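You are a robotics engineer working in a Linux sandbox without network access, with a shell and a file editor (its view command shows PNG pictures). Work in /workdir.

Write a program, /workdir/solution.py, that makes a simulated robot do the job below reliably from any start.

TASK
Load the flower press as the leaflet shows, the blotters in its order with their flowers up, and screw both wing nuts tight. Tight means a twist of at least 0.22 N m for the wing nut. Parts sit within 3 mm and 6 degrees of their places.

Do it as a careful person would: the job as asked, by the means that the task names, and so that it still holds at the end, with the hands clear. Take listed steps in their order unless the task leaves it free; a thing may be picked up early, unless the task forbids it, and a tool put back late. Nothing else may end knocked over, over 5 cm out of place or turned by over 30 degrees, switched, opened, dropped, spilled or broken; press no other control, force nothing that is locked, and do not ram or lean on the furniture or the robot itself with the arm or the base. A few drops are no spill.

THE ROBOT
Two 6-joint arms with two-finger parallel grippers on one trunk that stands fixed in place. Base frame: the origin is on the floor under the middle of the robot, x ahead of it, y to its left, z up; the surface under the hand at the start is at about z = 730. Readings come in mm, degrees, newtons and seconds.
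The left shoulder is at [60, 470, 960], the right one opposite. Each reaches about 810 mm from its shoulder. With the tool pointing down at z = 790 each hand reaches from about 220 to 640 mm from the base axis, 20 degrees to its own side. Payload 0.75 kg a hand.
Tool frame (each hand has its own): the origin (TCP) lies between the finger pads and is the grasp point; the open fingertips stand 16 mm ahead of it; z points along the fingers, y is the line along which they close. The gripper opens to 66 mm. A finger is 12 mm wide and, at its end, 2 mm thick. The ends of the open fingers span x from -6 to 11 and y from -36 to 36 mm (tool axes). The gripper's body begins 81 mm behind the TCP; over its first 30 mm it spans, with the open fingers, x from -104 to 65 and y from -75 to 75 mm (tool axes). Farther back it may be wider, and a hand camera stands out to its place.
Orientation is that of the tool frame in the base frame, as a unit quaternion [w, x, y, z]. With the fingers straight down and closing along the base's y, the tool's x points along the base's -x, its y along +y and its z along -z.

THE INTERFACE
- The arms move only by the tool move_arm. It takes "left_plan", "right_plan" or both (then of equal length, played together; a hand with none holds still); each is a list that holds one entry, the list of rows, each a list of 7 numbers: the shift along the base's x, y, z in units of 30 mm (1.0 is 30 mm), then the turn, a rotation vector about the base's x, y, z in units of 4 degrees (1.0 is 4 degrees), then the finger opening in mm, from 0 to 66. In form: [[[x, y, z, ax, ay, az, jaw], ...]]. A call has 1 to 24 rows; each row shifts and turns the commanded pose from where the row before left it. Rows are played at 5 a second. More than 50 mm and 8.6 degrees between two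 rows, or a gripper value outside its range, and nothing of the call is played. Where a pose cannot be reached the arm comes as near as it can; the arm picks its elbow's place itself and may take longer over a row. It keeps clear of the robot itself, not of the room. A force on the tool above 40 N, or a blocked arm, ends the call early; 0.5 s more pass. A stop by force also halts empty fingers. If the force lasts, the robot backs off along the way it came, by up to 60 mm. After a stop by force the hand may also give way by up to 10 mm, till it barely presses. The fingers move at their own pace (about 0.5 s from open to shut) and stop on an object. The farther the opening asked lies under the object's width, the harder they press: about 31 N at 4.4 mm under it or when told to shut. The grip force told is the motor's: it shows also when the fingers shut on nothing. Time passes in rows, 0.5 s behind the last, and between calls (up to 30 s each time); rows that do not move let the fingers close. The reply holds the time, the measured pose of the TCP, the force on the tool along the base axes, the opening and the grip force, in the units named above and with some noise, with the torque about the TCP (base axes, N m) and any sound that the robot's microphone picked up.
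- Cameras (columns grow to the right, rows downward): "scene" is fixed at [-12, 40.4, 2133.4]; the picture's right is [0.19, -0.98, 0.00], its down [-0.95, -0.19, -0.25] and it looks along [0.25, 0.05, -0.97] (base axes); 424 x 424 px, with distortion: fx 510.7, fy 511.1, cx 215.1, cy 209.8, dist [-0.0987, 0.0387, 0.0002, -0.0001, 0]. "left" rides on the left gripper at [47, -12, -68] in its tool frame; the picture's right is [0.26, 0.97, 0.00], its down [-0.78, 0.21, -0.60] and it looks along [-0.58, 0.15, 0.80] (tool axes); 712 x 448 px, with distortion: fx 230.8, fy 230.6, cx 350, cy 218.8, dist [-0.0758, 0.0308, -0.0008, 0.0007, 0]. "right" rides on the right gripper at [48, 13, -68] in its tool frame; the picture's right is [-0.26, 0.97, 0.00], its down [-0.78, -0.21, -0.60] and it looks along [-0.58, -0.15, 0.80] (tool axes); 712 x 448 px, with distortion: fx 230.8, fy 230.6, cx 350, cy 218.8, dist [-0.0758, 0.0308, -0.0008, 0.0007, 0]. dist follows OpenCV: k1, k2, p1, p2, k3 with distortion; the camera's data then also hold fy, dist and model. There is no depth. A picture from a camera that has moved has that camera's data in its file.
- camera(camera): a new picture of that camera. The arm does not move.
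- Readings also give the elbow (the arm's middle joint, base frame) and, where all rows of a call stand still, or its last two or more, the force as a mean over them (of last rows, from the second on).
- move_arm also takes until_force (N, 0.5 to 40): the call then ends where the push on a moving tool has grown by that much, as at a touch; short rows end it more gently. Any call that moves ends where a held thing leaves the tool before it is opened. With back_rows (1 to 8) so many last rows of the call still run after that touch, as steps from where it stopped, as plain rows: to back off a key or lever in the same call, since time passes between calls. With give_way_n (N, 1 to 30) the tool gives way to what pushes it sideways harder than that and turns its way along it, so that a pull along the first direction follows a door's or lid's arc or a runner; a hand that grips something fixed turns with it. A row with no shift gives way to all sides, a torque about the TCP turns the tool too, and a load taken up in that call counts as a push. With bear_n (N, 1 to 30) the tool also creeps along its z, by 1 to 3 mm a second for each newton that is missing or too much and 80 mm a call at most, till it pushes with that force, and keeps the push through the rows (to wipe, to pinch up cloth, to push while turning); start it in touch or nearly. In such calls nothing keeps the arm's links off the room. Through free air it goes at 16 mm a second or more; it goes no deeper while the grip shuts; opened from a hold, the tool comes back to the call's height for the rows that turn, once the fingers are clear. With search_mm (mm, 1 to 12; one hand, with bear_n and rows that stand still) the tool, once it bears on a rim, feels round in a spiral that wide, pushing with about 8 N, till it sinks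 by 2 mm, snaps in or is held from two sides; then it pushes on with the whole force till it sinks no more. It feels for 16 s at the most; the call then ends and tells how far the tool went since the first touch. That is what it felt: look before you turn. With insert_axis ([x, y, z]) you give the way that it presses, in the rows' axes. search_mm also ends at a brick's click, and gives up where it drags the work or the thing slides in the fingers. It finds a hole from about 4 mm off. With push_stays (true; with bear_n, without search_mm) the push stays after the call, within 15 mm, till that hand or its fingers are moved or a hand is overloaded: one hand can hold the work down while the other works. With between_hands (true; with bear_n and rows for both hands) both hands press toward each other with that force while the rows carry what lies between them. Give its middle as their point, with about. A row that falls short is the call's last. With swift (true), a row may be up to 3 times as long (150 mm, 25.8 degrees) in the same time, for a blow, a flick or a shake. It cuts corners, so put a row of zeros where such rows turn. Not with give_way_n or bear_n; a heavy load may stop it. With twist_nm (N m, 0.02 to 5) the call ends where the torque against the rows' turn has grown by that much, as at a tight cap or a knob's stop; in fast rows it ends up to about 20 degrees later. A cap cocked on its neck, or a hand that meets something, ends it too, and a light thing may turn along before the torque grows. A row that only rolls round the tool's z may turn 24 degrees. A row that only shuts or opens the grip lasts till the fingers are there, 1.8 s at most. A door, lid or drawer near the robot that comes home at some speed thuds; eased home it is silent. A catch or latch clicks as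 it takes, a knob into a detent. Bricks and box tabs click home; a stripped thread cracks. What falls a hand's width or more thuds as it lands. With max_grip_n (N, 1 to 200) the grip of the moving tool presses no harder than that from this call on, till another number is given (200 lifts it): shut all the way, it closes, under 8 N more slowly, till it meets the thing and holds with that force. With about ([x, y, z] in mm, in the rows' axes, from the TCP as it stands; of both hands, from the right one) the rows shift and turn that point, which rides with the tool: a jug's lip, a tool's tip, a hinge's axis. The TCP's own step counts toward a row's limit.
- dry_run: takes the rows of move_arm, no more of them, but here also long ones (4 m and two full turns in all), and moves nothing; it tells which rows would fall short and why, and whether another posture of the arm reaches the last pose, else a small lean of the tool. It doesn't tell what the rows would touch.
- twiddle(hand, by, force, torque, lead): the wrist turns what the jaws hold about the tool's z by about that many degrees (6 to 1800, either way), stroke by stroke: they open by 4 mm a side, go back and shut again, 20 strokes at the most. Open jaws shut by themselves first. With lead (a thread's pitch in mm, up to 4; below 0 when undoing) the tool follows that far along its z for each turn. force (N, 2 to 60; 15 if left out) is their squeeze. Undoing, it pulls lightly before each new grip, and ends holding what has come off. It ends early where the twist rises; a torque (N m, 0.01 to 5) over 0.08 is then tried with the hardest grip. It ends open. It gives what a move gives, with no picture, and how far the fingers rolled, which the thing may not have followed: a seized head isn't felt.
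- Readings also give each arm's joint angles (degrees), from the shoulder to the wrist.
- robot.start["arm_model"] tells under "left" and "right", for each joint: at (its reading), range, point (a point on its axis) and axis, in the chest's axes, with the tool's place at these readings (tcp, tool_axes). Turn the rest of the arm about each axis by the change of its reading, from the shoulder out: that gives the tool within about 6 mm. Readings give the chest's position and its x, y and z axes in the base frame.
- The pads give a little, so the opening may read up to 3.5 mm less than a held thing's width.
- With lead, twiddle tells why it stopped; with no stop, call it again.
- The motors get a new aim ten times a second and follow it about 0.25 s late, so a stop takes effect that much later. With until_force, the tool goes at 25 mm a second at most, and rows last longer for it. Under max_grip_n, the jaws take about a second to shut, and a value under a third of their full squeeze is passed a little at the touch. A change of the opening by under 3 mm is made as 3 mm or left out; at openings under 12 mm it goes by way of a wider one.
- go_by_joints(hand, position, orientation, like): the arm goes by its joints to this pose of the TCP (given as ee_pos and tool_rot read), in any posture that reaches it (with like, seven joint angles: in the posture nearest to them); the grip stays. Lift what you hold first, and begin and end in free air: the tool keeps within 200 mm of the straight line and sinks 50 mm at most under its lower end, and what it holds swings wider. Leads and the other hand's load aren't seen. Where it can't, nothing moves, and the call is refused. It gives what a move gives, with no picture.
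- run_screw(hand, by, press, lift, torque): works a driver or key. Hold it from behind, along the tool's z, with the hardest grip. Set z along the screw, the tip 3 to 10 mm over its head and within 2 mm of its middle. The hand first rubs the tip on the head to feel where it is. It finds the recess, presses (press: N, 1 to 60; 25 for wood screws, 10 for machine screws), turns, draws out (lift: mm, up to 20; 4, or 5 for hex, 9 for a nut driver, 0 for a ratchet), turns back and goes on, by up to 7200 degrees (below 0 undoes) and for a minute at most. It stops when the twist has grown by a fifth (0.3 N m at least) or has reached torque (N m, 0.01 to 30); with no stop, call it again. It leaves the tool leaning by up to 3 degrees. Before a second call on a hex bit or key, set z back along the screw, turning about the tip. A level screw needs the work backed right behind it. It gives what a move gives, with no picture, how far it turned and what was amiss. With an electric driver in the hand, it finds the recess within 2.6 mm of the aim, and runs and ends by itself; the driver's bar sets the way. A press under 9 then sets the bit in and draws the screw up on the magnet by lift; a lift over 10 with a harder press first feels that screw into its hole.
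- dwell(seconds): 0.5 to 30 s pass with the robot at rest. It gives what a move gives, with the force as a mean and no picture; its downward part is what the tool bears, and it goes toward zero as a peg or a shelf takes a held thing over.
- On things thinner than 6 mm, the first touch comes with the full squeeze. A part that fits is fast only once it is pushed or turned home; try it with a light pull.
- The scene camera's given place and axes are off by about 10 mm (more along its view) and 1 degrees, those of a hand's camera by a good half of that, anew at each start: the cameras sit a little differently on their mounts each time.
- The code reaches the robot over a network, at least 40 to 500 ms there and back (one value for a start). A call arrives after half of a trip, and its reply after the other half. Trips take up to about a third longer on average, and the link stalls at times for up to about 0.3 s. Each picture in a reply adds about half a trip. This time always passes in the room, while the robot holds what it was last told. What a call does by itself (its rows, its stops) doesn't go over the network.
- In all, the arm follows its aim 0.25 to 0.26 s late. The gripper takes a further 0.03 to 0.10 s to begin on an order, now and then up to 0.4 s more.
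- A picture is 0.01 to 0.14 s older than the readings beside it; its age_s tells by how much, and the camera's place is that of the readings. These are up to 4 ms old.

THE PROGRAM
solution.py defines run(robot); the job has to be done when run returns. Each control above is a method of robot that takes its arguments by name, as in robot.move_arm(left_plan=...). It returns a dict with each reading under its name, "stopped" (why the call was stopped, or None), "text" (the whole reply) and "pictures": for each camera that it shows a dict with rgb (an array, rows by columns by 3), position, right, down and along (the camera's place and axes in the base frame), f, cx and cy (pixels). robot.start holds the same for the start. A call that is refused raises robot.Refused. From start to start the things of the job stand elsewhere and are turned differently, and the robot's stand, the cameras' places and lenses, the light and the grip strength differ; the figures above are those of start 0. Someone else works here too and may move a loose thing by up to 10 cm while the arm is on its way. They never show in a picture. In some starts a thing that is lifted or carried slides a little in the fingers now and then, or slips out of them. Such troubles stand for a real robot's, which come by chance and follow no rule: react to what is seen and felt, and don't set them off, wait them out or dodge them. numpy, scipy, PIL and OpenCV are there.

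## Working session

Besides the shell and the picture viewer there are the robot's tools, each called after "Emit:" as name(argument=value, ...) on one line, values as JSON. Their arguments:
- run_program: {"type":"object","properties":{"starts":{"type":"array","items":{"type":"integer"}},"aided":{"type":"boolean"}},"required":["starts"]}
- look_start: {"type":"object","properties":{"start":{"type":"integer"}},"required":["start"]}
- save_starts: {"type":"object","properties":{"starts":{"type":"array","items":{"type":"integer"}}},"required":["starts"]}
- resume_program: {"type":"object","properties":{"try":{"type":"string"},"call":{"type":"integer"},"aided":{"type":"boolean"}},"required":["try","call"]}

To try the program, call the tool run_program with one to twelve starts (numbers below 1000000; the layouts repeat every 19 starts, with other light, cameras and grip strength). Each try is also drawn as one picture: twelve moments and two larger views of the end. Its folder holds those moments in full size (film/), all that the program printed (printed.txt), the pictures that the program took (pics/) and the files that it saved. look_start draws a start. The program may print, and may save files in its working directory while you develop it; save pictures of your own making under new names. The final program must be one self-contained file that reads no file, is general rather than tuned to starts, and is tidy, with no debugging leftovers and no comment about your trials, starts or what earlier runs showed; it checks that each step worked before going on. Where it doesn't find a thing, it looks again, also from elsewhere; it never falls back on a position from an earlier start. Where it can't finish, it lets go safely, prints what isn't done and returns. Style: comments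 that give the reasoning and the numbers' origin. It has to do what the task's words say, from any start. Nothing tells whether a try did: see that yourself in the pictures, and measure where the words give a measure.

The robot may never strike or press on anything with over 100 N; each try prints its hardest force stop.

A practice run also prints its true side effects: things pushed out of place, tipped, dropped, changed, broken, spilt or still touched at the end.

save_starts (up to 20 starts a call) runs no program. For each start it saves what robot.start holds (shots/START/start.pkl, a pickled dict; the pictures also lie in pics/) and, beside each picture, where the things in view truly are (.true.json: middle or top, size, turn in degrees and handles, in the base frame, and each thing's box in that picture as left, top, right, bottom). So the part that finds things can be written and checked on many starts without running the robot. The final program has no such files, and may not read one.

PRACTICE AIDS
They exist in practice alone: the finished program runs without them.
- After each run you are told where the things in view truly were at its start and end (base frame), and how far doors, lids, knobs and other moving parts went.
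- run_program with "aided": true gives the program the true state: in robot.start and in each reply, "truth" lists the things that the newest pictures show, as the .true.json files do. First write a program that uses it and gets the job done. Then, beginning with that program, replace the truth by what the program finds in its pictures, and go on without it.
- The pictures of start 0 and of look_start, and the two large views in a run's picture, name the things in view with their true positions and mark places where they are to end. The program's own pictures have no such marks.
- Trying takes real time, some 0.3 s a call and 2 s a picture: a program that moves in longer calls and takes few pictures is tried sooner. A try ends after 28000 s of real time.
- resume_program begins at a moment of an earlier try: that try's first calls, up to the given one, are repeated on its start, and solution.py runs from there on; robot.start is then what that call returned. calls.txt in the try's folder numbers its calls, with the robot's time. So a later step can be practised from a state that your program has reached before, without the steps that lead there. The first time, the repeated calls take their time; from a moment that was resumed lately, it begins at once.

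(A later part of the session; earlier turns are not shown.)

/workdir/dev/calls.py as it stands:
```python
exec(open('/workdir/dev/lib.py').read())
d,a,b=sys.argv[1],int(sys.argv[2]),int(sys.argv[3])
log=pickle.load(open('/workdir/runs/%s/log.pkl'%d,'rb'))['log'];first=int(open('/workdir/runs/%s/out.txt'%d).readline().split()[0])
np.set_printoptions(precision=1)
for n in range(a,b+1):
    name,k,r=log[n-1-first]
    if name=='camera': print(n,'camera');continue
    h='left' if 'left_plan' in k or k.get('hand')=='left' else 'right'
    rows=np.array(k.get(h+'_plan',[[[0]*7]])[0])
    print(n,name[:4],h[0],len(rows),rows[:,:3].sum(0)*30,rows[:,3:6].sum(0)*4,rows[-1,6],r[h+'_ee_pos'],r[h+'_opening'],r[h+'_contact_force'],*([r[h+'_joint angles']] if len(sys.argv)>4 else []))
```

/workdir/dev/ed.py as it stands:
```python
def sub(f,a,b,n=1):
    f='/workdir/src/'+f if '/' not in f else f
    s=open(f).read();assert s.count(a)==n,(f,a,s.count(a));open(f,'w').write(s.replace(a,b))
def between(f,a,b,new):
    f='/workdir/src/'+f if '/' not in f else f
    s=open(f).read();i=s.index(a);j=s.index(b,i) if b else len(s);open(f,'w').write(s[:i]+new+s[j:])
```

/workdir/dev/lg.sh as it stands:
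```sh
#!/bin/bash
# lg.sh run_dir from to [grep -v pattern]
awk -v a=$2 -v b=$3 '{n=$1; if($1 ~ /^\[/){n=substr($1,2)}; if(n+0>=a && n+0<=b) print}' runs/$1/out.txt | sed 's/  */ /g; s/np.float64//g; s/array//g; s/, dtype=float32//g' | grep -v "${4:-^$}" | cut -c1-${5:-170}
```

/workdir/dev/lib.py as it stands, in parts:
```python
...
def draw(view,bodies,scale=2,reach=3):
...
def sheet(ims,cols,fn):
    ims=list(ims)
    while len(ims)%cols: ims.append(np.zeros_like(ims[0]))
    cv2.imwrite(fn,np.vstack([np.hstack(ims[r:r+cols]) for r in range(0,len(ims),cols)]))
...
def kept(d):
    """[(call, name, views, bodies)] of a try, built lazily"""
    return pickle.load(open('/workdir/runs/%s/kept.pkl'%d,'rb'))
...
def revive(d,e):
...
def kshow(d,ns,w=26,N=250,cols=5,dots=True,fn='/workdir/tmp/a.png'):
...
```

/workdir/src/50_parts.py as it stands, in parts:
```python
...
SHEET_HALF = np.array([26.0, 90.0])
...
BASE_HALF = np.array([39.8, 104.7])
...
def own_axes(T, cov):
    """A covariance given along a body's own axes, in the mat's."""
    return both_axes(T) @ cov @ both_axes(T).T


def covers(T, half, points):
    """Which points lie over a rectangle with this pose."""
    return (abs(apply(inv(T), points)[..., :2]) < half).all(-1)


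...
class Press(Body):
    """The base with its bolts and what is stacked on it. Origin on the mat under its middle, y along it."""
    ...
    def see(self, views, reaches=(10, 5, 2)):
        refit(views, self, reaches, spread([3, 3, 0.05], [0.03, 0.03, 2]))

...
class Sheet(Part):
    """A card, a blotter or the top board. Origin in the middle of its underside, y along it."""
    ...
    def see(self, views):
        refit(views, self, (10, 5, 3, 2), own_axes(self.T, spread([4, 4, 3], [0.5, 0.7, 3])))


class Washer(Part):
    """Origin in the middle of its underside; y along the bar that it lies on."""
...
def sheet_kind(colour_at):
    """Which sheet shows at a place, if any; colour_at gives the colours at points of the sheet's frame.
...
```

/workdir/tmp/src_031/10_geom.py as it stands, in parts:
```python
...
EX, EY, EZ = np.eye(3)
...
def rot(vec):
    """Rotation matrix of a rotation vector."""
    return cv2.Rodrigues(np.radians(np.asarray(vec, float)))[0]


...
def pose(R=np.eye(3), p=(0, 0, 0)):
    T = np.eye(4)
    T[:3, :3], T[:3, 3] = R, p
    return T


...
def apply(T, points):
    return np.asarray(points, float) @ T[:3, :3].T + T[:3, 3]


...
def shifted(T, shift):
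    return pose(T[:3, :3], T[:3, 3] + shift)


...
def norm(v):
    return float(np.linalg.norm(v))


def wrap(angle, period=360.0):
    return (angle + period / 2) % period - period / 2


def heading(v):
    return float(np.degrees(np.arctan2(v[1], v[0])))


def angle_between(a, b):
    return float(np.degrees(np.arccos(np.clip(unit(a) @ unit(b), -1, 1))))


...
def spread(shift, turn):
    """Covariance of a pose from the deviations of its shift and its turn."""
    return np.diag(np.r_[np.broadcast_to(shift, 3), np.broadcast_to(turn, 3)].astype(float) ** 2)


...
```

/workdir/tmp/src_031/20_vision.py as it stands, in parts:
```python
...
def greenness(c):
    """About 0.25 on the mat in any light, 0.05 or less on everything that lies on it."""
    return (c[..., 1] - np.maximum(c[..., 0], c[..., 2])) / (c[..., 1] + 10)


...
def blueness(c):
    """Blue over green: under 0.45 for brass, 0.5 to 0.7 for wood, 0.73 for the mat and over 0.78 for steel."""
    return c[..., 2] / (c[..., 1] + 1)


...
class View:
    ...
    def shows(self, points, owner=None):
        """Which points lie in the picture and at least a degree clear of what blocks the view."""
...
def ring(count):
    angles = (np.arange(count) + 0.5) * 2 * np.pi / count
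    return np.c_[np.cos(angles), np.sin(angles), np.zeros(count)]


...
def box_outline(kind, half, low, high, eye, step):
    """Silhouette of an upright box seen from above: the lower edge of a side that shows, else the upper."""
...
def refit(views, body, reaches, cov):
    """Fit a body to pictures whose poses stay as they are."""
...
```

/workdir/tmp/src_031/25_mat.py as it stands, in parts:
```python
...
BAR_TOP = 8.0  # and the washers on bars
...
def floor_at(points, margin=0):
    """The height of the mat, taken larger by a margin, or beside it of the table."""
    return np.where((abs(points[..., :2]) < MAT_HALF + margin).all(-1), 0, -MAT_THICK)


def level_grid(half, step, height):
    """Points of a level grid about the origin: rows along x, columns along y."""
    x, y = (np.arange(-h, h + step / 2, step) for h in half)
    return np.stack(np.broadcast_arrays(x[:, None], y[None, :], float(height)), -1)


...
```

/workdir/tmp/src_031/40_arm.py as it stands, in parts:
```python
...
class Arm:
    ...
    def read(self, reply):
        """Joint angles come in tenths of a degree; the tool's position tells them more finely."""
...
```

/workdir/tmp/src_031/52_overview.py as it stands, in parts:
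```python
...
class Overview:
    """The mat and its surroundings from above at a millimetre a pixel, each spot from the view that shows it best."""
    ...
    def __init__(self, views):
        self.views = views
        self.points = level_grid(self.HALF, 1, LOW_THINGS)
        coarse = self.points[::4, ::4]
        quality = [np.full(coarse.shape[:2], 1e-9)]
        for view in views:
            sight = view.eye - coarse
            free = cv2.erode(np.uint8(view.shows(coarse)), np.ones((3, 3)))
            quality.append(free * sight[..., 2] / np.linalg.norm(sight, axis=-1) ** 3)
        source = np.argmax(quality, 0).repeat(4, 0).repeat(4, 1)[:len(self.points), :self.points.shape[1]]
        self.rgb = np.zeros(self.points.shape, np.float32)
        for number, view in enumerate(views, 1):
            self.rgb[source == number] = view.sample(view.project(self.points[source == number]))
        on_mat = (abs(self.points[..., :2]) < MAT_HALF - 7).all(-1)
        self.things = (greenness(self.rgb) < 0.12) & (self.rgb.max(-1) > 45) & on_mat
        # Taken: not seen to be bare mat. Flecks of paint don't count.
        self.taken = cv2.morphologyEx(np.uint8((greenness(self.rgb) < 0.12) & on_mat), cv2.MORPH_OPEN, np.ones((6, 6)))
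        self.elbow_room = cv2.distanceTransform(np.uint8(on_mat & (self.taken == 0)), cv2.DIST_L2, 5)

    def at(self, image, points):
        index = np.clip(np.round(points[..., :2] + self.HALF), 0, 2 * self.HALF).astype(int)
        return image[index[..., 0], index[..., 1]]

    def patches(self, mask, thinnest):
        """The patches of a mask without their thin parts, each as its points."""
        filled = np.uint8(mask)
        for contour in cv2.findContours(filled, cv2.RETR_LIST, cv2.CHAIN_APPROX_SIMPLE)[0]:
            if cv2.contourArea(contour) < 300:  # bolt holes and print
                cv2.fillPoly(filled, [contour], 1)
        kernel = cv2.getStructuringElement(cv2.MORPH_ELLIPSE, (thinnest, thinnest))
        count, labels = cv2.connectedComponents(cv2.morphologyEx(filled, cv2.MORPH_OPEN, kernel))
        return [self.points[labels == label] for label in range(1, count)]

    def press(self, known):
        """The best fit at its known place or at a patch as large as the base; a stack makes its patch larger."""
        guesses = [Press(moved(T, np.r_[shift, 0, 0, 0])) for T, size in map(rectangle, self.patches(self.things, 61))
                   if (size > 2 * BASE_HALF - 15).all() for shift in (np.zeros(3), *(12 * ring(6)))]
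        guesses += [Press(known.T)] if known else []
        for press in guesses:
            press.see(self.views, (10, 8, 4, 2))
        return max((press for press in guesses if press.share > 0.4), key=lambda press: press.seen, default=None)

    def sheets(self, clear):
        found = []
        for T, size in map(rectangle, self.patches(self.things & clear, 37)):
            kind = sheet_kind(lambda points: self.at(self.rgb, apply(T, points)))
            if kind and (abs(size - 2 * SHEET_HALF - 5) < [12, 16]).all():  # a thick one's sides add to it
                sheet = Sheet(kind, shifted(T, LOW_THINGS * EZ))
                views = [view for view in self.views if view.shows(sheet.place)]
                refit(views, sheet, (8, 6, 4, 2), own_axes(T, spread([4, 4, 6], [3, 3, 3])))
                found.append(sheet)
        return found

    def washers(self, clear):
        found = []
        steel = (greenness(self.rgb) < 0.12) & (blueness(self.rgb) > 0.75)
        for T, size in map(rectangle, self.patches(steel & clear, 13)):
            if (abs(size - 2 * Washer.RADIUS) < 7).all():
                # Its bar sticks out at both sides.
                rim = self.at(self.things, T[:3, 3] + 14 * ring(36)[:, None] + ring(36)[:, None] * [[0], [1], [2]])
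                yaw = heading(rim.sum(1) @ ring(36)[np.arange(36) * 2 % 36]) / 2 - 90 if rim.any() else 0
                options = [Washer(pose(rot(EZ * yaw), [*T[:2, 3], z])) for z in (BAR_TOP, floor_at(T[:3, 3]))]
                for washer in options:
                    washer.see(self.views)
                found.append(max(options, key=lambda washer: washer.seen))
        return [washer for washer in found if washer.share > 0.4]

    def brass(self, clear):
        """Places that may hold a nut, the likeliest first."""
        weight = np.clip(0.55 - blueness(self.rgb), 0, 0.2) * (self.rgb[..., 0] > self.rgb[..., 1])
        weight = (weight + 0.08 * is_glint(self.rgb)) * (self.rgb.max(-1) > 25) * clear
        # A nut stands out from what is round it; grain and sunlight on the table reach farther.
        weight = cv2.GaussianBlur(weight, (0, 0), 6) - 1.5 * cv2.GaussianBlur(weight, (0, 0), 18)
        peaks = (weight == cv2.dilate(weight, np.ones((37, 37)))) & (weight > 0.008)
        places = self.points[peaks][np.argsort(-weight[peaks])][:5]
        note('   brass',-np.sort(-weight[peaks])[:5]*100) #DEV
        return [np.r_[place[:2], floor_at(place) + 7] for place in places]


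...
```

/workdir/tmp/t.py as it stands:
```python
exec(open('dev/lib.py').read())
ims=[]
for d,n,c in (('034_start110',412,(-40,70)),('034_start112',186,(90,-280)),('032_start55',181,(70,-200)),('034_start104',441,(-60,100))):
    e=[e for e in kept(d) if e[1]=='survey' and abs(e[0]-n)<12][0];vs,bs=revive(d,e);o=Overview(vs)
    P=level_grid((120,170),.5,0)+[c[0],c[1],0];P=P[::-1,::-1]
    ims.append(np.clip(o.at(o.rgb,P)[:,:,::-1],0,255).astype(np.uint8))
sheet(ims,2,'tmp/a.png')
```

View /workdir/tmp/a.png

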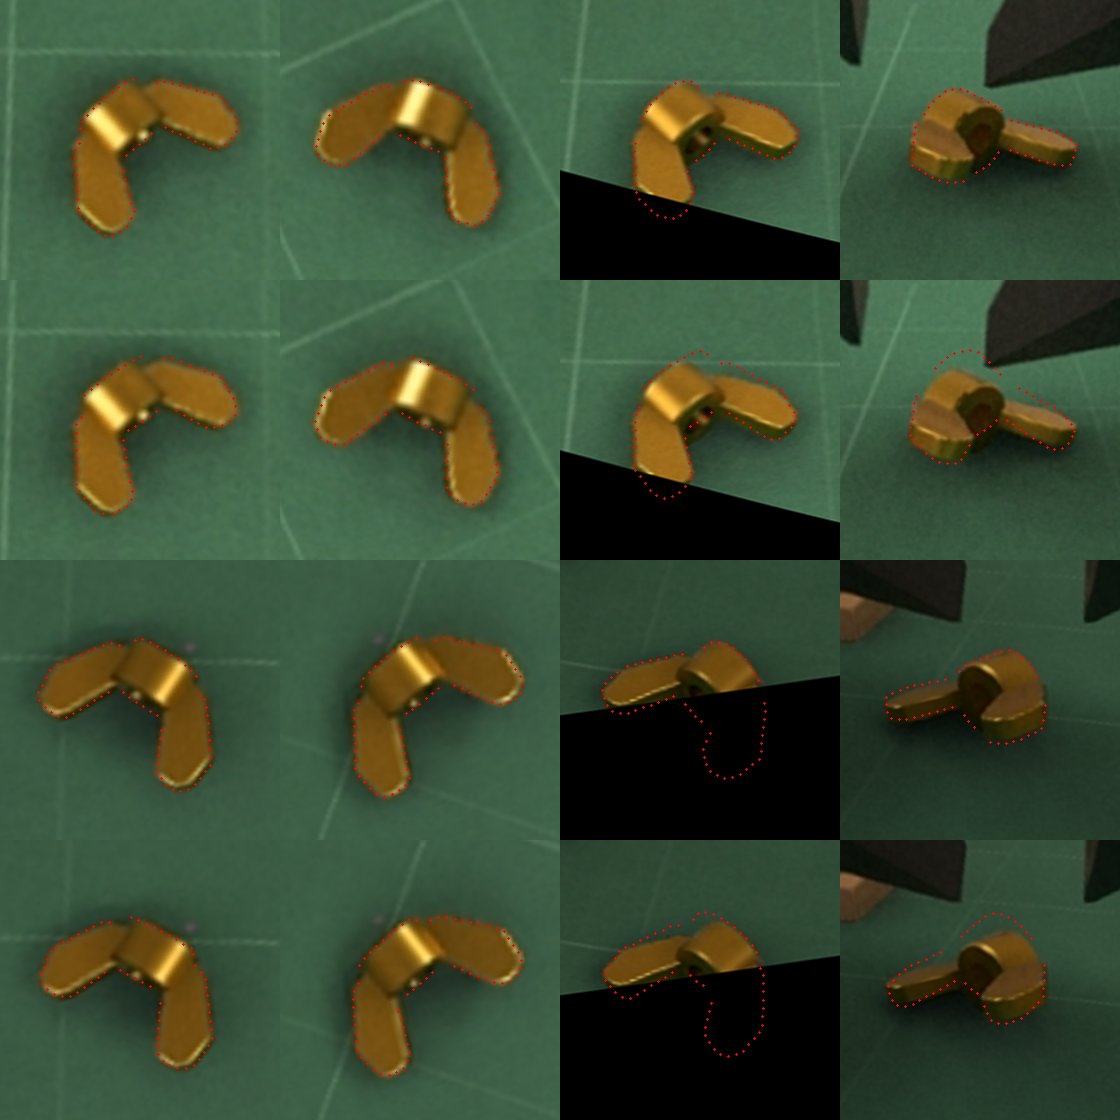

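```bash
cd /workdir && sed -i "s/(('034_start110',412,/(('034_start110',439,/" tmp/t.py && python3 tmp/t.py;  grep -h "stock" runs/034_start110/out.txt | tail -7| cut -c1-200
```

```text
328 stock [26.94  0.91] [('wa', -105, -115, 8), ('wa', -105, 115, 8)] [[115.0, 153.0, 7.0], [-64.0, 80.0, 7.0], [216.0, -87.0, -2.0], [209.0, 29.0, -2.0], [213.0, -24.0, -2.0]]
378 stock [26.94  0.91] [('wa', -105, -115, 8)] [[115.0, 153.0, 7.0], [-64.0, 80.0, 7.0], [216.0, -24.0, -2.0], [210.0, 30.0, -2.0], [214.0, 52.0, -2.0]]
439 stock [26.92  0.92] [] [[115.0, 153.0, 7.0], [-63.0, 79.0, 7.0], [217.0, -81.0, -2.0], [218.0, 53.0, -2.0], [218.0, -23.0, -2.0]]
466 stock [26.91  0.87] [] [[115.0, 152.0, 7.0], [-63.0, 80.0, 7.0], [213.0, 54.0, -2.0], [217.0, -30.0, -2.0], [223.0, -71.0, -2.0]]
493 stock [26.98  0.88] [] [[115.0, 153.0, 7.0], [-63.0, 79.0, 7.0], [214.0, 53.0, -2.0], [217.0, -48.0, -2.0], [215.0, -28.0, -2.0]]
520 stock [26.96  0.89] [] [[115.0, 153.0, 7.0], [-64.0, 80.0, 7.0], [217.0, -82.0, -2.0], [223.0, 56.0, -2.0], [229.0, -26.0, -2.0]]
547 stock [26.93  0.9 ] [('wa', -41, 66, 0)] [[115.0, 153.0, 7.0], [-61.0, 78.0, 7.0], [223.0, -32.0, -2.0], [225.0, 68.0, -2.0], [224.0, -72.0, -2.0]]
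```

View /workdir/tmp/a.png

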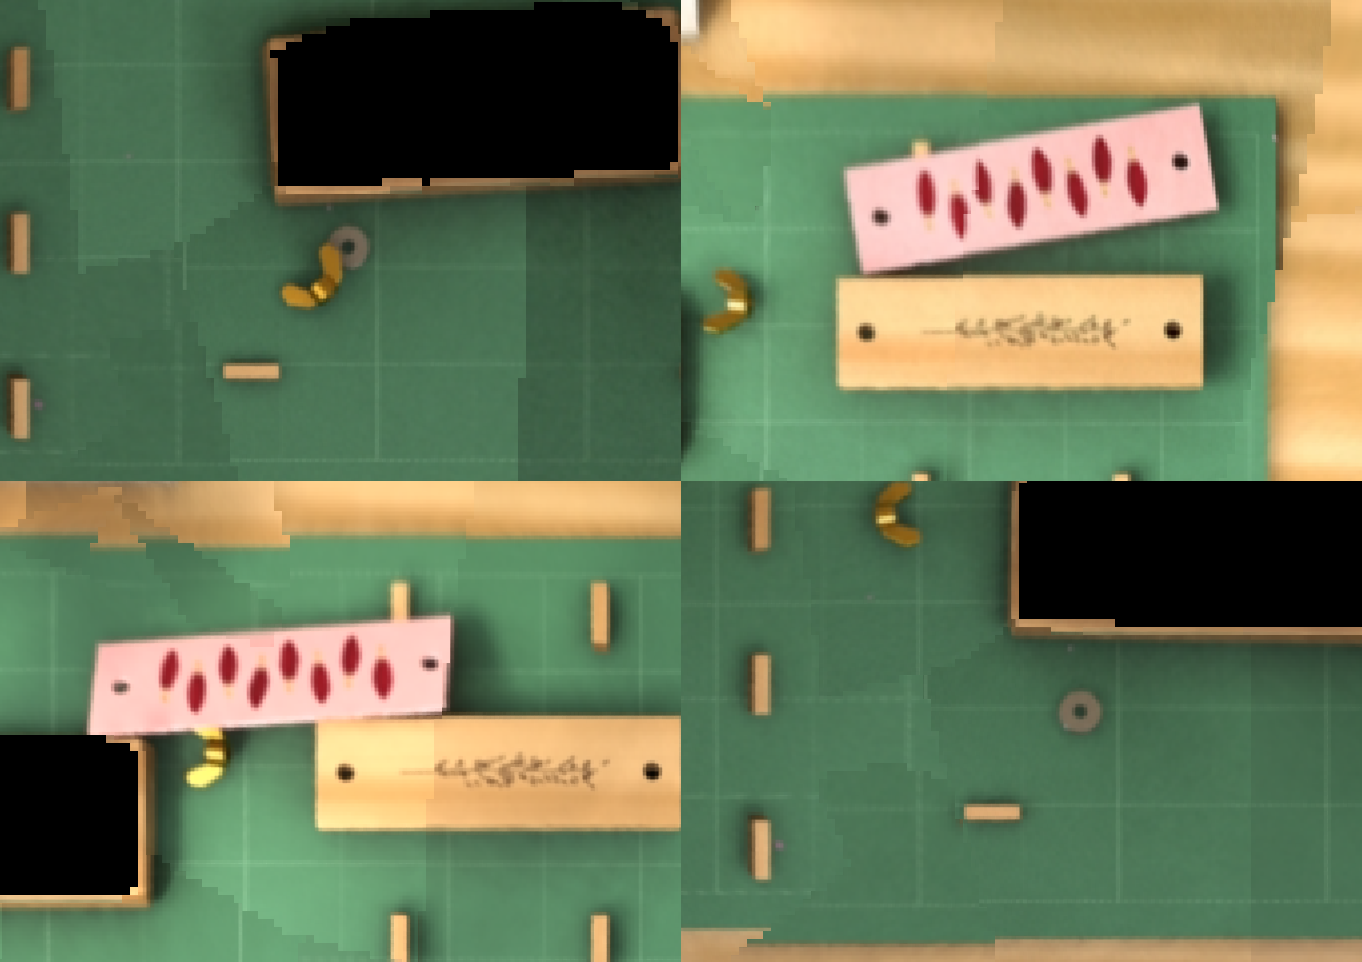

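```bash
cd /workdir && dev/lg.sh 034_start104 223 275 'brass|stock|fallen' 120;  python3 dev/calls.py 034_start104 230 236; dev/lg.sh 034_start104 441 545 'brass|stock|fallen|held|press' 120; dev/lg.sh 034_start110 547 556 'brass|stock|fallen' 120; python3 - <<'E'
exec(open('dev/lib.py').read())
kshow('034_start104',[445,447,478,480,484],w=30,N=260,cols=5)
a=cv2.imread('tmp/a.png');kshow('034_start110',[552,554],w=30,N=260,cols=5);b=cv2.imread('tmp/a.png');cv2.imwrite('tmp/a.png',np.vstack([a,b]))
E
```

```text
223 brass [7.15 6.19 2.45 1.42 1.37]
223 stock [22.93 -0. ] [('ca', -125, -280, 11), ('ca', -61, 2, 1), ('bl', -41, 280, 10), ('to', 42, -280, 10), ('wa', -1
223 fallen on? card [ 1.08 0.57 -3.78] 281 284
223 take card left [-61.04 2.36 1.29] [ 0. 51.9 11.5] [ 0. 0. -1.] 18
227 part [-61.22 1.54 -0.11] [-0.09 -0. ] 110 112 True
230 part [-60.97 1.26 -0.55] [-0.08 -0. ] 106 112 True
233 part [-60.85 1.04 -0.5 ] [-0.07 -0. ] 105 111 True
233 at grip [-0.36 1.04 -1.28 0.39 0.56 0.3 ]
234 opening 0.0
235 TROUBLE the fingers missed the card
262 brass [7.17 6.36 1.58 1.19 0.84]
262 stock [22.91 -0.03] [('ca', -125, -280, 12), ('ca', -78, 0, 0), ('bl', -41, 280, 10), ('to', 41, -280, 10), ('wa', -
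262 fallen on? card [ 1.3 0.62 -3.81] 364 377
262 take card left [-77.99 -0.4 0.09] [ 0. 51.9 11.5] [ 0. 0. -1.] 18
266 part [-77.8 -1.78 -1.05] [-0.01 -0. ] 112 112 True
268 part [-77.72 -2.04 -0.78] [-0.01 -0. ] 112 112 True
272 part [-77.68 -2.24 -0.77] [-0. -0.] 112 112 True
272 at grip [ 0.95 0.79 -1.75 0.12 0.06 0.03]
273 opening 51.3
275 held [-0.18 0.1 -0.54 -0.08 0.32 0.01] 0.86 1 101 True
230 camera
231 move l 4 [ -6.9   7.2 -41.2] [ 2.1  1.  -0.1] 58.0 [370.3, 80.4, 758.0] 58.2 [1.4, -0.5, 1.9]
232 move l 3 [ 0.8 -0.2 -0.7] [0.2 0.1 0.2] 58.0 [370.2, 80.8, 756.3] 58.2 [-2.0, 1.9, 2.9]
233 camera
234 move l 3 [ 2.8 -2.5  8.4] [-0.8 -0.7  0.1] 0.0 [371.0, 80.7, 758.2] 0.0 [0.5, 0.3, -0.7]
235 move l 3 [ 0.4 -0.2  2. ] [-0.   0.1 -0.2] 58.0 [371.3, 80.7, 758.4] 57.9 [-1.0, 0.6, -0.9]
236 move l 6 [ -0.7   2.3 105.2] [ 0.1 -0.3  0.4] 58.0 [371.7, 81.3, 862.8] 57.9 [-1.4, 1.2, -0.4]
441 brass [7.21 6.34 3.18 1.71 1.28]
441 stock [22.82 0.1 ] [('wa', -105, -115, 8), ('wa', -53, 70, 0)] [[39.0, -164.0, 7.0], [49.0, 166.0, 7.0], [240.0, 6.0
441 fallen on? washer [ 0.33 5.51 -0.02] 25 209
441 take washer left [-52.83 70.13 0.36] [ 0. -2.33 12.69] [ 0. -0.07 -1. ] 18
445 part [-52.8 70.07 0.27] [-0. -0.] 52 52 True
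447 part [-52.8 70.07 0.27] [-0. -0.] 0 52 True
447 TROUBLE the washer isn't where it was
474 brass [7.24 6.27 2.14 1.9 1.61]
474 stock [22.82 0.06] [('wa', -105, -115, 8), ('wa', -64, 14, 0)] [[37.0, -161.0, 7.0], [51.0, 166.0, 7.0], [223.0, -16
474 fallen on? washer [ 6.13 3.68 -0.26] 55 260
474 take washer left [-63.93 14.06 0.43] [ 0. -3.1 12.5] [ 0. 0. -1.] 18
478 part [-63.89 14.05 0.33] [-0. -0.] 52 52 True
480 part [-63.95 14.26 0.25] [-0. -0.] 52 52 True
484 part [-63.99 14.2 0.19] [-0. -0.01] 52 52 True
484 at grip [ 0.41 -0.23 -1.96 0.09 0.01 -0.02]
485 opening 21.0
486 MISHAP washer low [-64.65 14.96 17.79]
489 TROUBLE dropped on purpose
522 brass [7.23 7.06 1.43]
522 stock [22.82 -0.11] [('wa', -105, -115, 8), ('wa', -64, 13, 1)] [[37.0, -161.0, 7.0], [46.0, 167.0, 7.0], [-208.0, 2
522 fallen on? washer [ 5.88 3.72 -0.03] 31 200
522 take washer left [-63.54 13.21 0.53] [ 0. -3.1 12.5] [ 0. 0. -1.] 18
526 part [-63.43 13.32 0.4 ] [-0. 0.] 52 52 True
528 part [-63.53 13.61 0.3 ] [-0. -0.] 52 52 True
534 part [-63.61 13.57 0.28] [-0. -0.] 51 52 True
534 at grip [ 0.97 -0.58 -1.96 0.36 -0.03 0.03]
535 opening 21.0
537 held [-1.88 0.27 0.52 0.07 1.3 0.02] 0.81 2 40 True
539 held [-0.27 0.08 0.44 0.07 0.23 0. ] 0.72 3 39 True
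539 press [22.63 -0.12] -1.3 67 67 True
541 held [-0.11 -0.01 0.2 -0.01 -0.39 -0. ] 0.84 1 40 True
544 held [ 0.03 0.04 -0.02 -0.21 -0.13 0. ] 0.77 3 40 True
547 brass [7.75 7.03 2.6 2.36 1.3 ]
547 stock [26.93 0.9 ] [('wa', -41, 66, 0)] [[115.0, 153.0, 7.0], [-61.0, 78.0, 7.0], [223.0, -32.0, -2.0], [225.0, 68.0
547 fallen on? washer [ 6.28 -1.64 -0.16] 56 256
547 take washer left [-40.7 65.56 0.41] [ 1.21 -2.1 12.67] [-0.23 0.41 -0.88] 4
551 part [-41.13 65.46 0.46] [-0.01 0. ] 40 52 True
554 part [-41.52 65.45 0.54] [-0.01 0.01] 24 52 True
554 TROUBLE the washer isn't where it was
```

View /workdir/tmp/a.png

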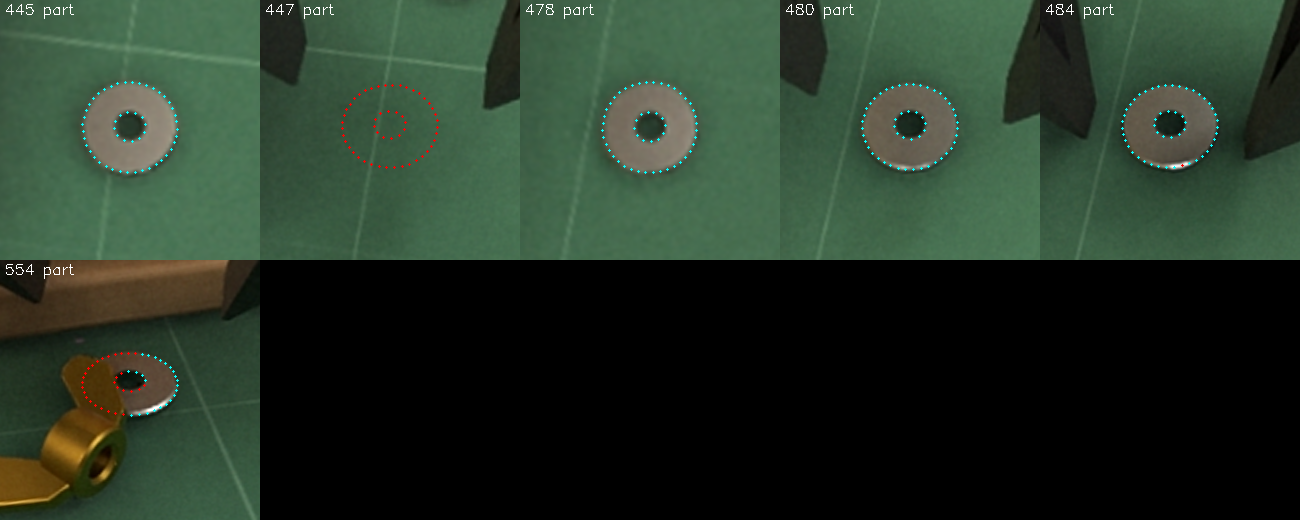

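```bash
cd /workdir && dev/lg.sh 033_start102 287 300 'brass|stock' 120; python3 - <<'E'
exec(open('dev/lib.py').read())
ims=[]
for d,n in (('034_start104',230),('033_start102',189),('034_start104',268)):
    e=[e for e in kept(d) if e[0]==n and e[1]=='part'][0];vs,bs=revive(d,e)
    ims.append(cv2.resize(draw(vs[0],bs,2,2)[0:896,330:1090],None,fx=.65,fy=.65,interpolation=cv2.INTER_AREA))
sheet(ims,3,'tmp/a.png')
E
```

```text
287 part [-120.45 280.92 8.36] [ 0.07 -0.01] 110 112 True
289 part [-120.43 280.78 8.2 ] [ 0.07 -0. ] 102 112 True
291 part [-120.41 280.76 8.16] [ 0.07 -0. ] 98 112 True
291 at grip [-0.11 0.83 0.82 0.06 -0.25 0.14]
292 opening 51.3
294 held [-0.03 0.35 -0.55 0.2 0.01 -0.37] 0.88 1 102 True
296 held [-0.06 0.04 -0.07 0.2 0.01 0.02] 0.85 1 102 True
296 press [20.13 0.58] -0.0 25 25 True
298 held [ 0.03 -0.07 0. 0.57 -0.23 0. ] 0.89 1 102 True
```

View /workdir/tmp/a.png

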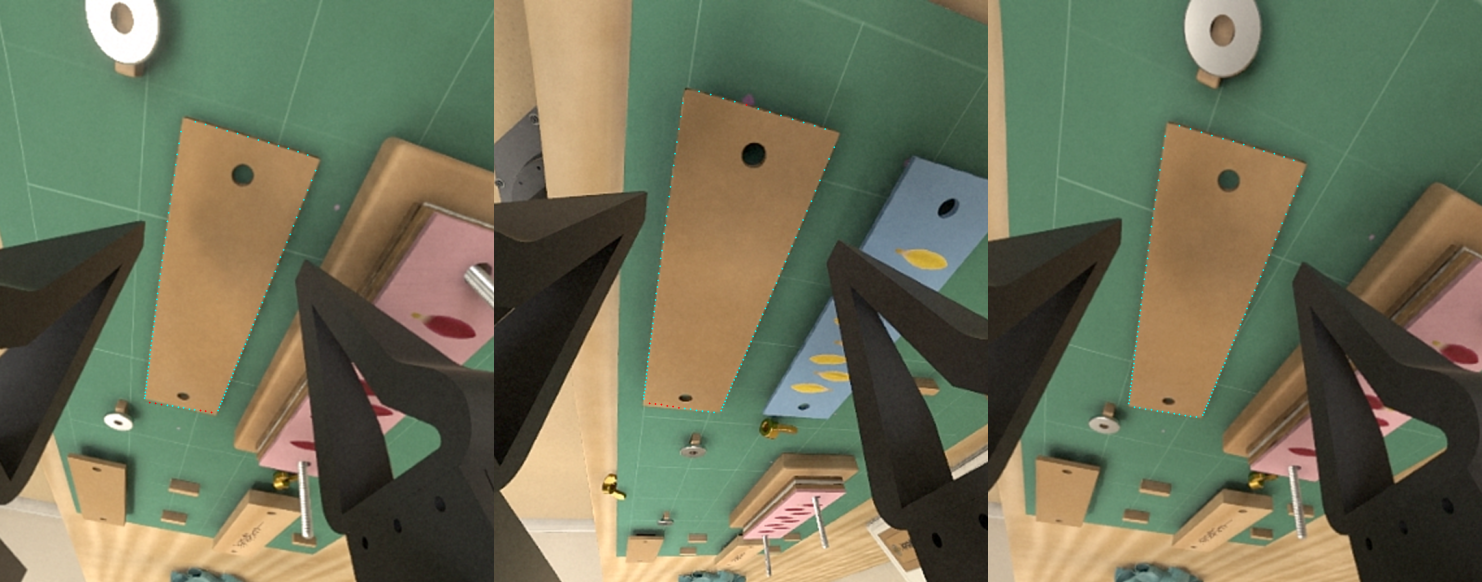

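```bash
cd /workdir && python3 - <<'E'
exec(open('dev/ed.py').read())
between('52_overview.py','    def patches(self','    def press(self','''    def peaks(self, score, least):
        """The places where a score is the highest for 18 mm around, the best first."""
        score = cv2.GaussianBlur(np.float32(score), (0, 0), 1)
        found = (score == cv2.dilate(score, np.ones((37, 37)))) & (score > least)
        self.dbg = -np.sort(-score[found]) #DEV
        return self.points[found][np.argsort(-score[found])]

''')
between('52_overview.py','    def press(self','    def brass(self','''    def press(self, known):
        """The best fit at its known place or at a patch as large as the base; a stack makes its patch larger."""
        guesses = [Press(known.T)] if known else []
        wide = cv2.morphologyEx(self.things, cv2.MORPH_OPEN, cv2.getStructuringElement(cv2.MORPH_ELLIPSE, (61, 61)))
        count, labels = cv2.connectedComponents(wide)
        for label in range(1, count):
            middle, size, angle = cv2.minAreaRect(np.float32(self.points[labels == label][:, :2]))
            if (np.sort(size) > 2 * BASE_HALF - 15).all():
                T = pose(rot(EZ * wrap(angle + 90 * (size[0] > size[1]), 180)), [*middle, 0])
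                guesses += [Press(shifted(T, shift)) for shift in (np.zeros(3), *(12 * ring(6)))]
        for press in guesses:
            press.see(self.views, (10, 8, 4, 2))
        return max((press for press in guesses if press.share > 0.4), key=lambda press: press.seen, default=None)

    def outlines(self, clear):
        """Poses of rectangles of a sheet's size that are filled and have an edge all round, the best first.

        So a sheet is found even where it touches another.
        """
        shades = np.log(self.rgb + 20)
        step = (cv2.dilate(shades, np.ones((3, 3))) - cv2.erode(shades, np.ones((3, 3)))).max(-1)
        edge = cv2.dilate(np.minimum(step / 0.2, 1), np.ones((3, 3)))
        filled = self.things * clear
        rim = np.vstack([samples[1] for samples in box_outline("any", SHEET_HALF + 1, 0, 0, EZ, 6)])
        face = level_grid(SHEET_HALF - 6, 10, 0).reshape(-1, 3)
        middles = cv2.distanceTransform(filled, cv2.DIST_L2, 5) > 19
        score, yaws = np.zeros((2, *middles.shape))
        for yaw in range(-90, 90, 2):
            points = self.points[middles][:, None]
            fits = (self.at(edge, points + rim @ rot(EZ * -yaw)).mean(1)
                    * self.at(filled, points + face @ rot(EZ * -yaw)).mean(1) ** 2)
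            yaws[middles] = np.where(fits > score[middles], yaw, yaws[middles])
            score[middles] = np.maximum(fits, score[middles])
        return [pose(rot(EZ * self.at(yaws, place)), place) for place in self.peaks(score, 0.55)]

    def sheets(self, clear):
        """They lie level, on their blocks or on the mat, unless one has fallen across something."""
        found = []
        for T in self.outlines(clear):
            kind = sheet_kind(lambda points: self.at(self.rgb, apply(T, points)))
            if kind and not any(covers(sheet.T, SHEET_HALF, T[:3, 3]) for sheet in found):
                views = [view for view in self.views if view.shows(T[:3, 3])]
                level, tilted = Sheet(kind, T), Sheet(kind, T)
                refit(views, level, (8, 6, 4, 2), own_axes(T, spread([4, 4, 6], [0.1, 0.05, 3])))
                refit(views, tilted, (20, 14, 10, 6, 4, 2), own_axes(T, spread([6, 6, 12], [8, 12, 4])))
                found.append(tilted if tilted.share > level.share + 0.12 else level)
                found[-1].dbg = level.share, tilted.share #DEV
        return [sheet for sheet in found if sheet.share > 0.3]

    def washers(self, clear):
        """Grey rings with something else around them."""
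        steel = np.float32((greenness(self.rgb) < 0.12) & (blueness(self.rgb) > 0.75) & clear)
        radius = np.linalg.norm(level_grid((16, 16), 1, 0), axis=-1)
        face, around = (5 < radius) & (radius < 10), (13 < radius) & (radius < 16)
        found = []
        for place in self.peaks(cv2.filter2D(steel, -1, face / face.sum() - around / around.sum()), 0.55):
            # Its bar sticks out at both sides.
            rim = self.at(self.things, place + 14 * ring(36)[:, None] + ring(36)[:, None] * [[0], [1], [2]])
            yaw = heading(rim.sum(1) @ ring(36)[np.arange(36) * 2 % 36]) / 2 - 90 if rim.any() else 0
            options = [Washer(pose(rot(EZ * yaw), [*place[:2], z])) for z in (BAR_TOP, floor_at(place))]
            for washer in options:
                washer.see(self.views)
            found.append(max(options, key=lambda washer: washer.seen))
        return [washer for washer in found if washer.share > 0.4]

''')
between('52_overview.py','        peaks = (weight ==',None,'''        places = self.peaks(weight, 0.008)[:5]
        note('   brass',self.dbg[:5]*100) #DEV
        return [np.r_[place[:2], floor_at(place) + 7] for place in places]


''')
sub('52_overview.py','''        self.things = (greenness(self.rgb) < 0.12) & (self.rgb.max(-1) > 45) & on_mat
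''','''        self.things = np.uint8((greenness(self.rgb) < 0.12) & (self.rgb.max(-1) > 45) & on_mat)
        for contour in cv2.findContours(self.things, cv2.RETR_LIST, cv2.CHAIN_APPROX_SIMPLE)[0]:
            if cv2.contourArea(contour) < 300:  # bolt holes and print
                cv2.fillPoly(self.things, [contour], 1)
''')
E
cat > tmp/stock.py <<'E'
exec(open('/workdir/dev/lib.py').read())
def note(*a): pass
pat=sys.argv[1:]
for d in sorted(os.listdir('runs')):
    if not any(d.startswith(p) for p in pat) or not os.path.exists('runs/%s/kept.pkl'%d): continue
    last=None
    for e in kept(d):
        if e[1]!='survey': continue
        key=sorted((b[1] or '',*b[2][:2,3].round(-1)) for b in e[3][1:])
        if key==last: continue
        last=key;vs,bs=revive(d,e);press=bs[0];t0=time.time();o=Overview(vs)
        clear=~covers(press.T,BASE_HALF+3,o.points);S=o.sheets(clear);sc=o.dbg
        for s in S: clear&=~covers(s.T,SHEET_HALF+4,o.points)
        Wr=o.washers(clear);wc=o.dbg;msg=[]
        for p in S+Wr:
            m=[b for b in bs[1:] if b.kind==p.kind and norm((b.place-p.place)[:2])<4]
            tl=angle_between(p.T[:3,2],EZ)
            if not m or tl>1.5 or p.share<.6 or min(abs(p.place[2]-z) for z in (0,9.5))>2: msg.append('%s%s %s tilt %.0f %s'%('' if m else 'NEW ',p.kind,p.place.round(1),tl,np.round(getattr(p,'dbg',p.share),2)))
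        for b in bs[1:]:
            if not any(b.kind==p.kind and norm((b.place-p.place)[:2])<4 for p in S+Wr): msg.append('LOST %s %s'%(b.kind,b.place.round()))
        print(d[:3],d[9:],e[0],len(S),'%.2f'%sc[len(S)-1] if S else '',sc[len(S):][:2],len(Wr),wc[:4],'%.0fs'%(time.time()-t0),'; '.join(msg))
E
python3 tmp/stock.py 032 034
```

```text
032 55 32 8 0.99 [] 2 [0.98 0.97 0.6 ] 25s 
032 55 181 5 0.88 [0.61] 2 [0.98 0.97 0.75 0.71] 14s NEW top board [  41.6 -279.8   10.3] tilt 0 [0.77 0.77]; NEW pink blotter [  89.1 -168.7   15.3] tilt 16 [0.44 0.67]
032 55 208 5 0.91 [0.61] 2 [0.98 0.98 0.74 0.61] 12s NEW top board [  41.5 -279.8   10.3] tilt 0 [0.75 0.75]; NEW pink blotter [  89.2 -168.8   15.1] tilt 16 [0.4  0.64]
032 55 262 5 0.88 [0.62] 2 [0.98 0.96 0.78 0.59] 12s NEW top board [  41.6 -279.8   10.3] tilt 0 [0.77 0.77]; NEW pink blotter [  89.1 -168.7   15.3] tilt 16 [0.45 0.67]
032 55 289 5 0.91 [0.6] 2 [0.98 0.97 0.71 0.66] 12s NEW top board [  41.5 -279.8   10.4] tilt 0 [0.75 0.76]; NEW pink blotter [  89.3 -168.7   15. ] tilt 16 [0.42 0.65]
032 56 32 8 0.99 [] 2 [0.98 0.98 0.62] 19s card [125.2 279.8  11.6] tilt 0 [0.61 0.7 ]
032 56 147 6 0.99 [] 2 [0.98 0.98 0.63 0.62] 16s 
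032 56 293 2 0.99 [] 2 [0.98 0.98 0.58] 7s 
032 56 320 2 0.99 [] 3 [0.98 0.98 0.64 0.59] 5s NEW washer [-204.5   46.9    8. ] tilt 0 0.42
032 56 374 2 0.99 [] 2 [0.98 0.98 0.68 0.62] 5s 
032 56 401 2 0.99 [] 2 [0.98 0.98 0.63 0.61] 6s 
032 69 32 8 0.95 [] 2 [0.98 0.98 0.82 0.7 ] 19s card [124.9 279.8  11.6] tilt 0 [0.76 0.79]
032 69 115 7 0.99 [] 2 [0.98 0.98 0.71 0.58] 18s 
032 69 271 4 0.99 [] 2 [0.98 0.98 0.69 0.61] 11s 
032 69 364 2 0.99 [] 2 [0.98 0.98 0.61 0.6 ] 7s 
032 69 391 2 0.98 [] 2 [0.98 0.98] 6s 
032 69 428 2 0.93 [] 2 [0.98 0.98 0.66 0.57] 6s card [-41.7  -5.5   1.1] tilt 0 [0.58 0.58]
032 87 32 8 0.99 [] 2 [0.98 0.98 0.55] 24s 
032 87 84 8 0.99 [] 2 [0.98 0.98 0.66 0.57] 22s 
032 87 123 8 0.97 [] 2 [0.98 0.98 0.79 0.74] 21s card [-39.9   0.5   0.6] tilt 0 [0.55 0.55]
032 87 234 6 0.98 [] 2 [0.98 0.98 0.67 0.6 ] 15s card [-40.6   0.6   2.6] tilt 0 [0.56 0.59]
032 87 284 6 0.98 [] 2 [0.98 0.98 0.84 0.61] 14s card [-40.5   0.6   0.7] tilt 0 [0.56 0.56]
032 87 336 6 0.93 [] 2 [0.98 0.98 0.72 0.71] 16s card [-40.4   0.6   1.4] tilt 0 [0.54 0.55]
034 104 32 8 0.92 [] 2 [0.98 0.98 0.66 0.57] 22s 
034 104 223 4 0.97 [] 2 [0.98 0.98] 10s 
034 104 262 4 0.98 [] 2 [0.98 0.98 0.55] 10s 
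034 104 441 0  [] 2 [0.98 0.97 0.57 0.56] 1s 
034 104 474 0  [] 2 [0.98 0.97] 1s 
034 104 628 0  [] 0 [0.69 0.63 0.57] 1s 
034 110 32 8 0.94 [] 2 [0.98 0.98 0.59 0.57] 23s card [125.1 279.8  11.5] tilt 0 [0.64 0.7 ]
034 110 328 0  [] 2 [0.98 0.98 0.6  0.6 ] 1s 
034 110 378 0  [] 2 [0.98 0.76 0.6 ] 1s NEW washer [-40.9  65.5   0.4] tilt 0 0.67
034 110 439 0  [] 1 [0.75 0.66 0.57] 1s NEW washer [-41.1  65.7   0.5] tilt 0 0.65
034 110 547 0  [] 1 [0.83 0.82 0.6 ] 1s 
034 112 32 8 0.98 [] 2 [0.98 0.97 0.57] 27s 
034 112 186 5 0.99 [] 2 [0.97 0.95 0.73 0.7 ] 17s NEW pink blotter [ 114.1 -284.8   10.5] tilt 0 [0.68 0.69]; NEW top board [  41.5 -279.9   10.2] tilt 0 [0.8 0.8]
034 112 213 5 0.98 [] 2 [0.97 0.96 0.77 0.56] 15s NEW pink blotter [ 114.2 -284.8   10.3] tilt 0 [0.74 0.74]; NEW top board [  41.4 -279.8   10.3] tilt 0 [0.79 0.79]
034 112 240 5 0.95 [] 2 [0.97 0.96 0.78 0.62] 14s NEW pink blotter [ 114.2 -284.9   10.4] tilt 0 [0.7 0.7]; NEW top board [  41.4 -280.    10.2] tilt 0 [0.81 0.8 ]
034 112 294 5 0.98 [] 2 [0.97 0.96 0.74] 13s NEW pink blotter [ 114.2 -284.8   10.3] tilt 0 [0.73 0.73]; NEW top board [  41.4 -279.8   10.3] tilt 0 [0.8 0.8]
034 113 32 8 0.99 [] 2 [0.98 0.98 0.61 0.56] 17s card [124.8 279.9  11.7] tilt 0 [0.73 0.73]
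034 113 90 7 0.99 [] 2 [0.98 0.98 0.57] 18s card [124.7 279.6  12.1] tilt 0 [0.67 0.73]
034 113 329 1 0.99 [] 2 [0.98 0.98] 3s 
```

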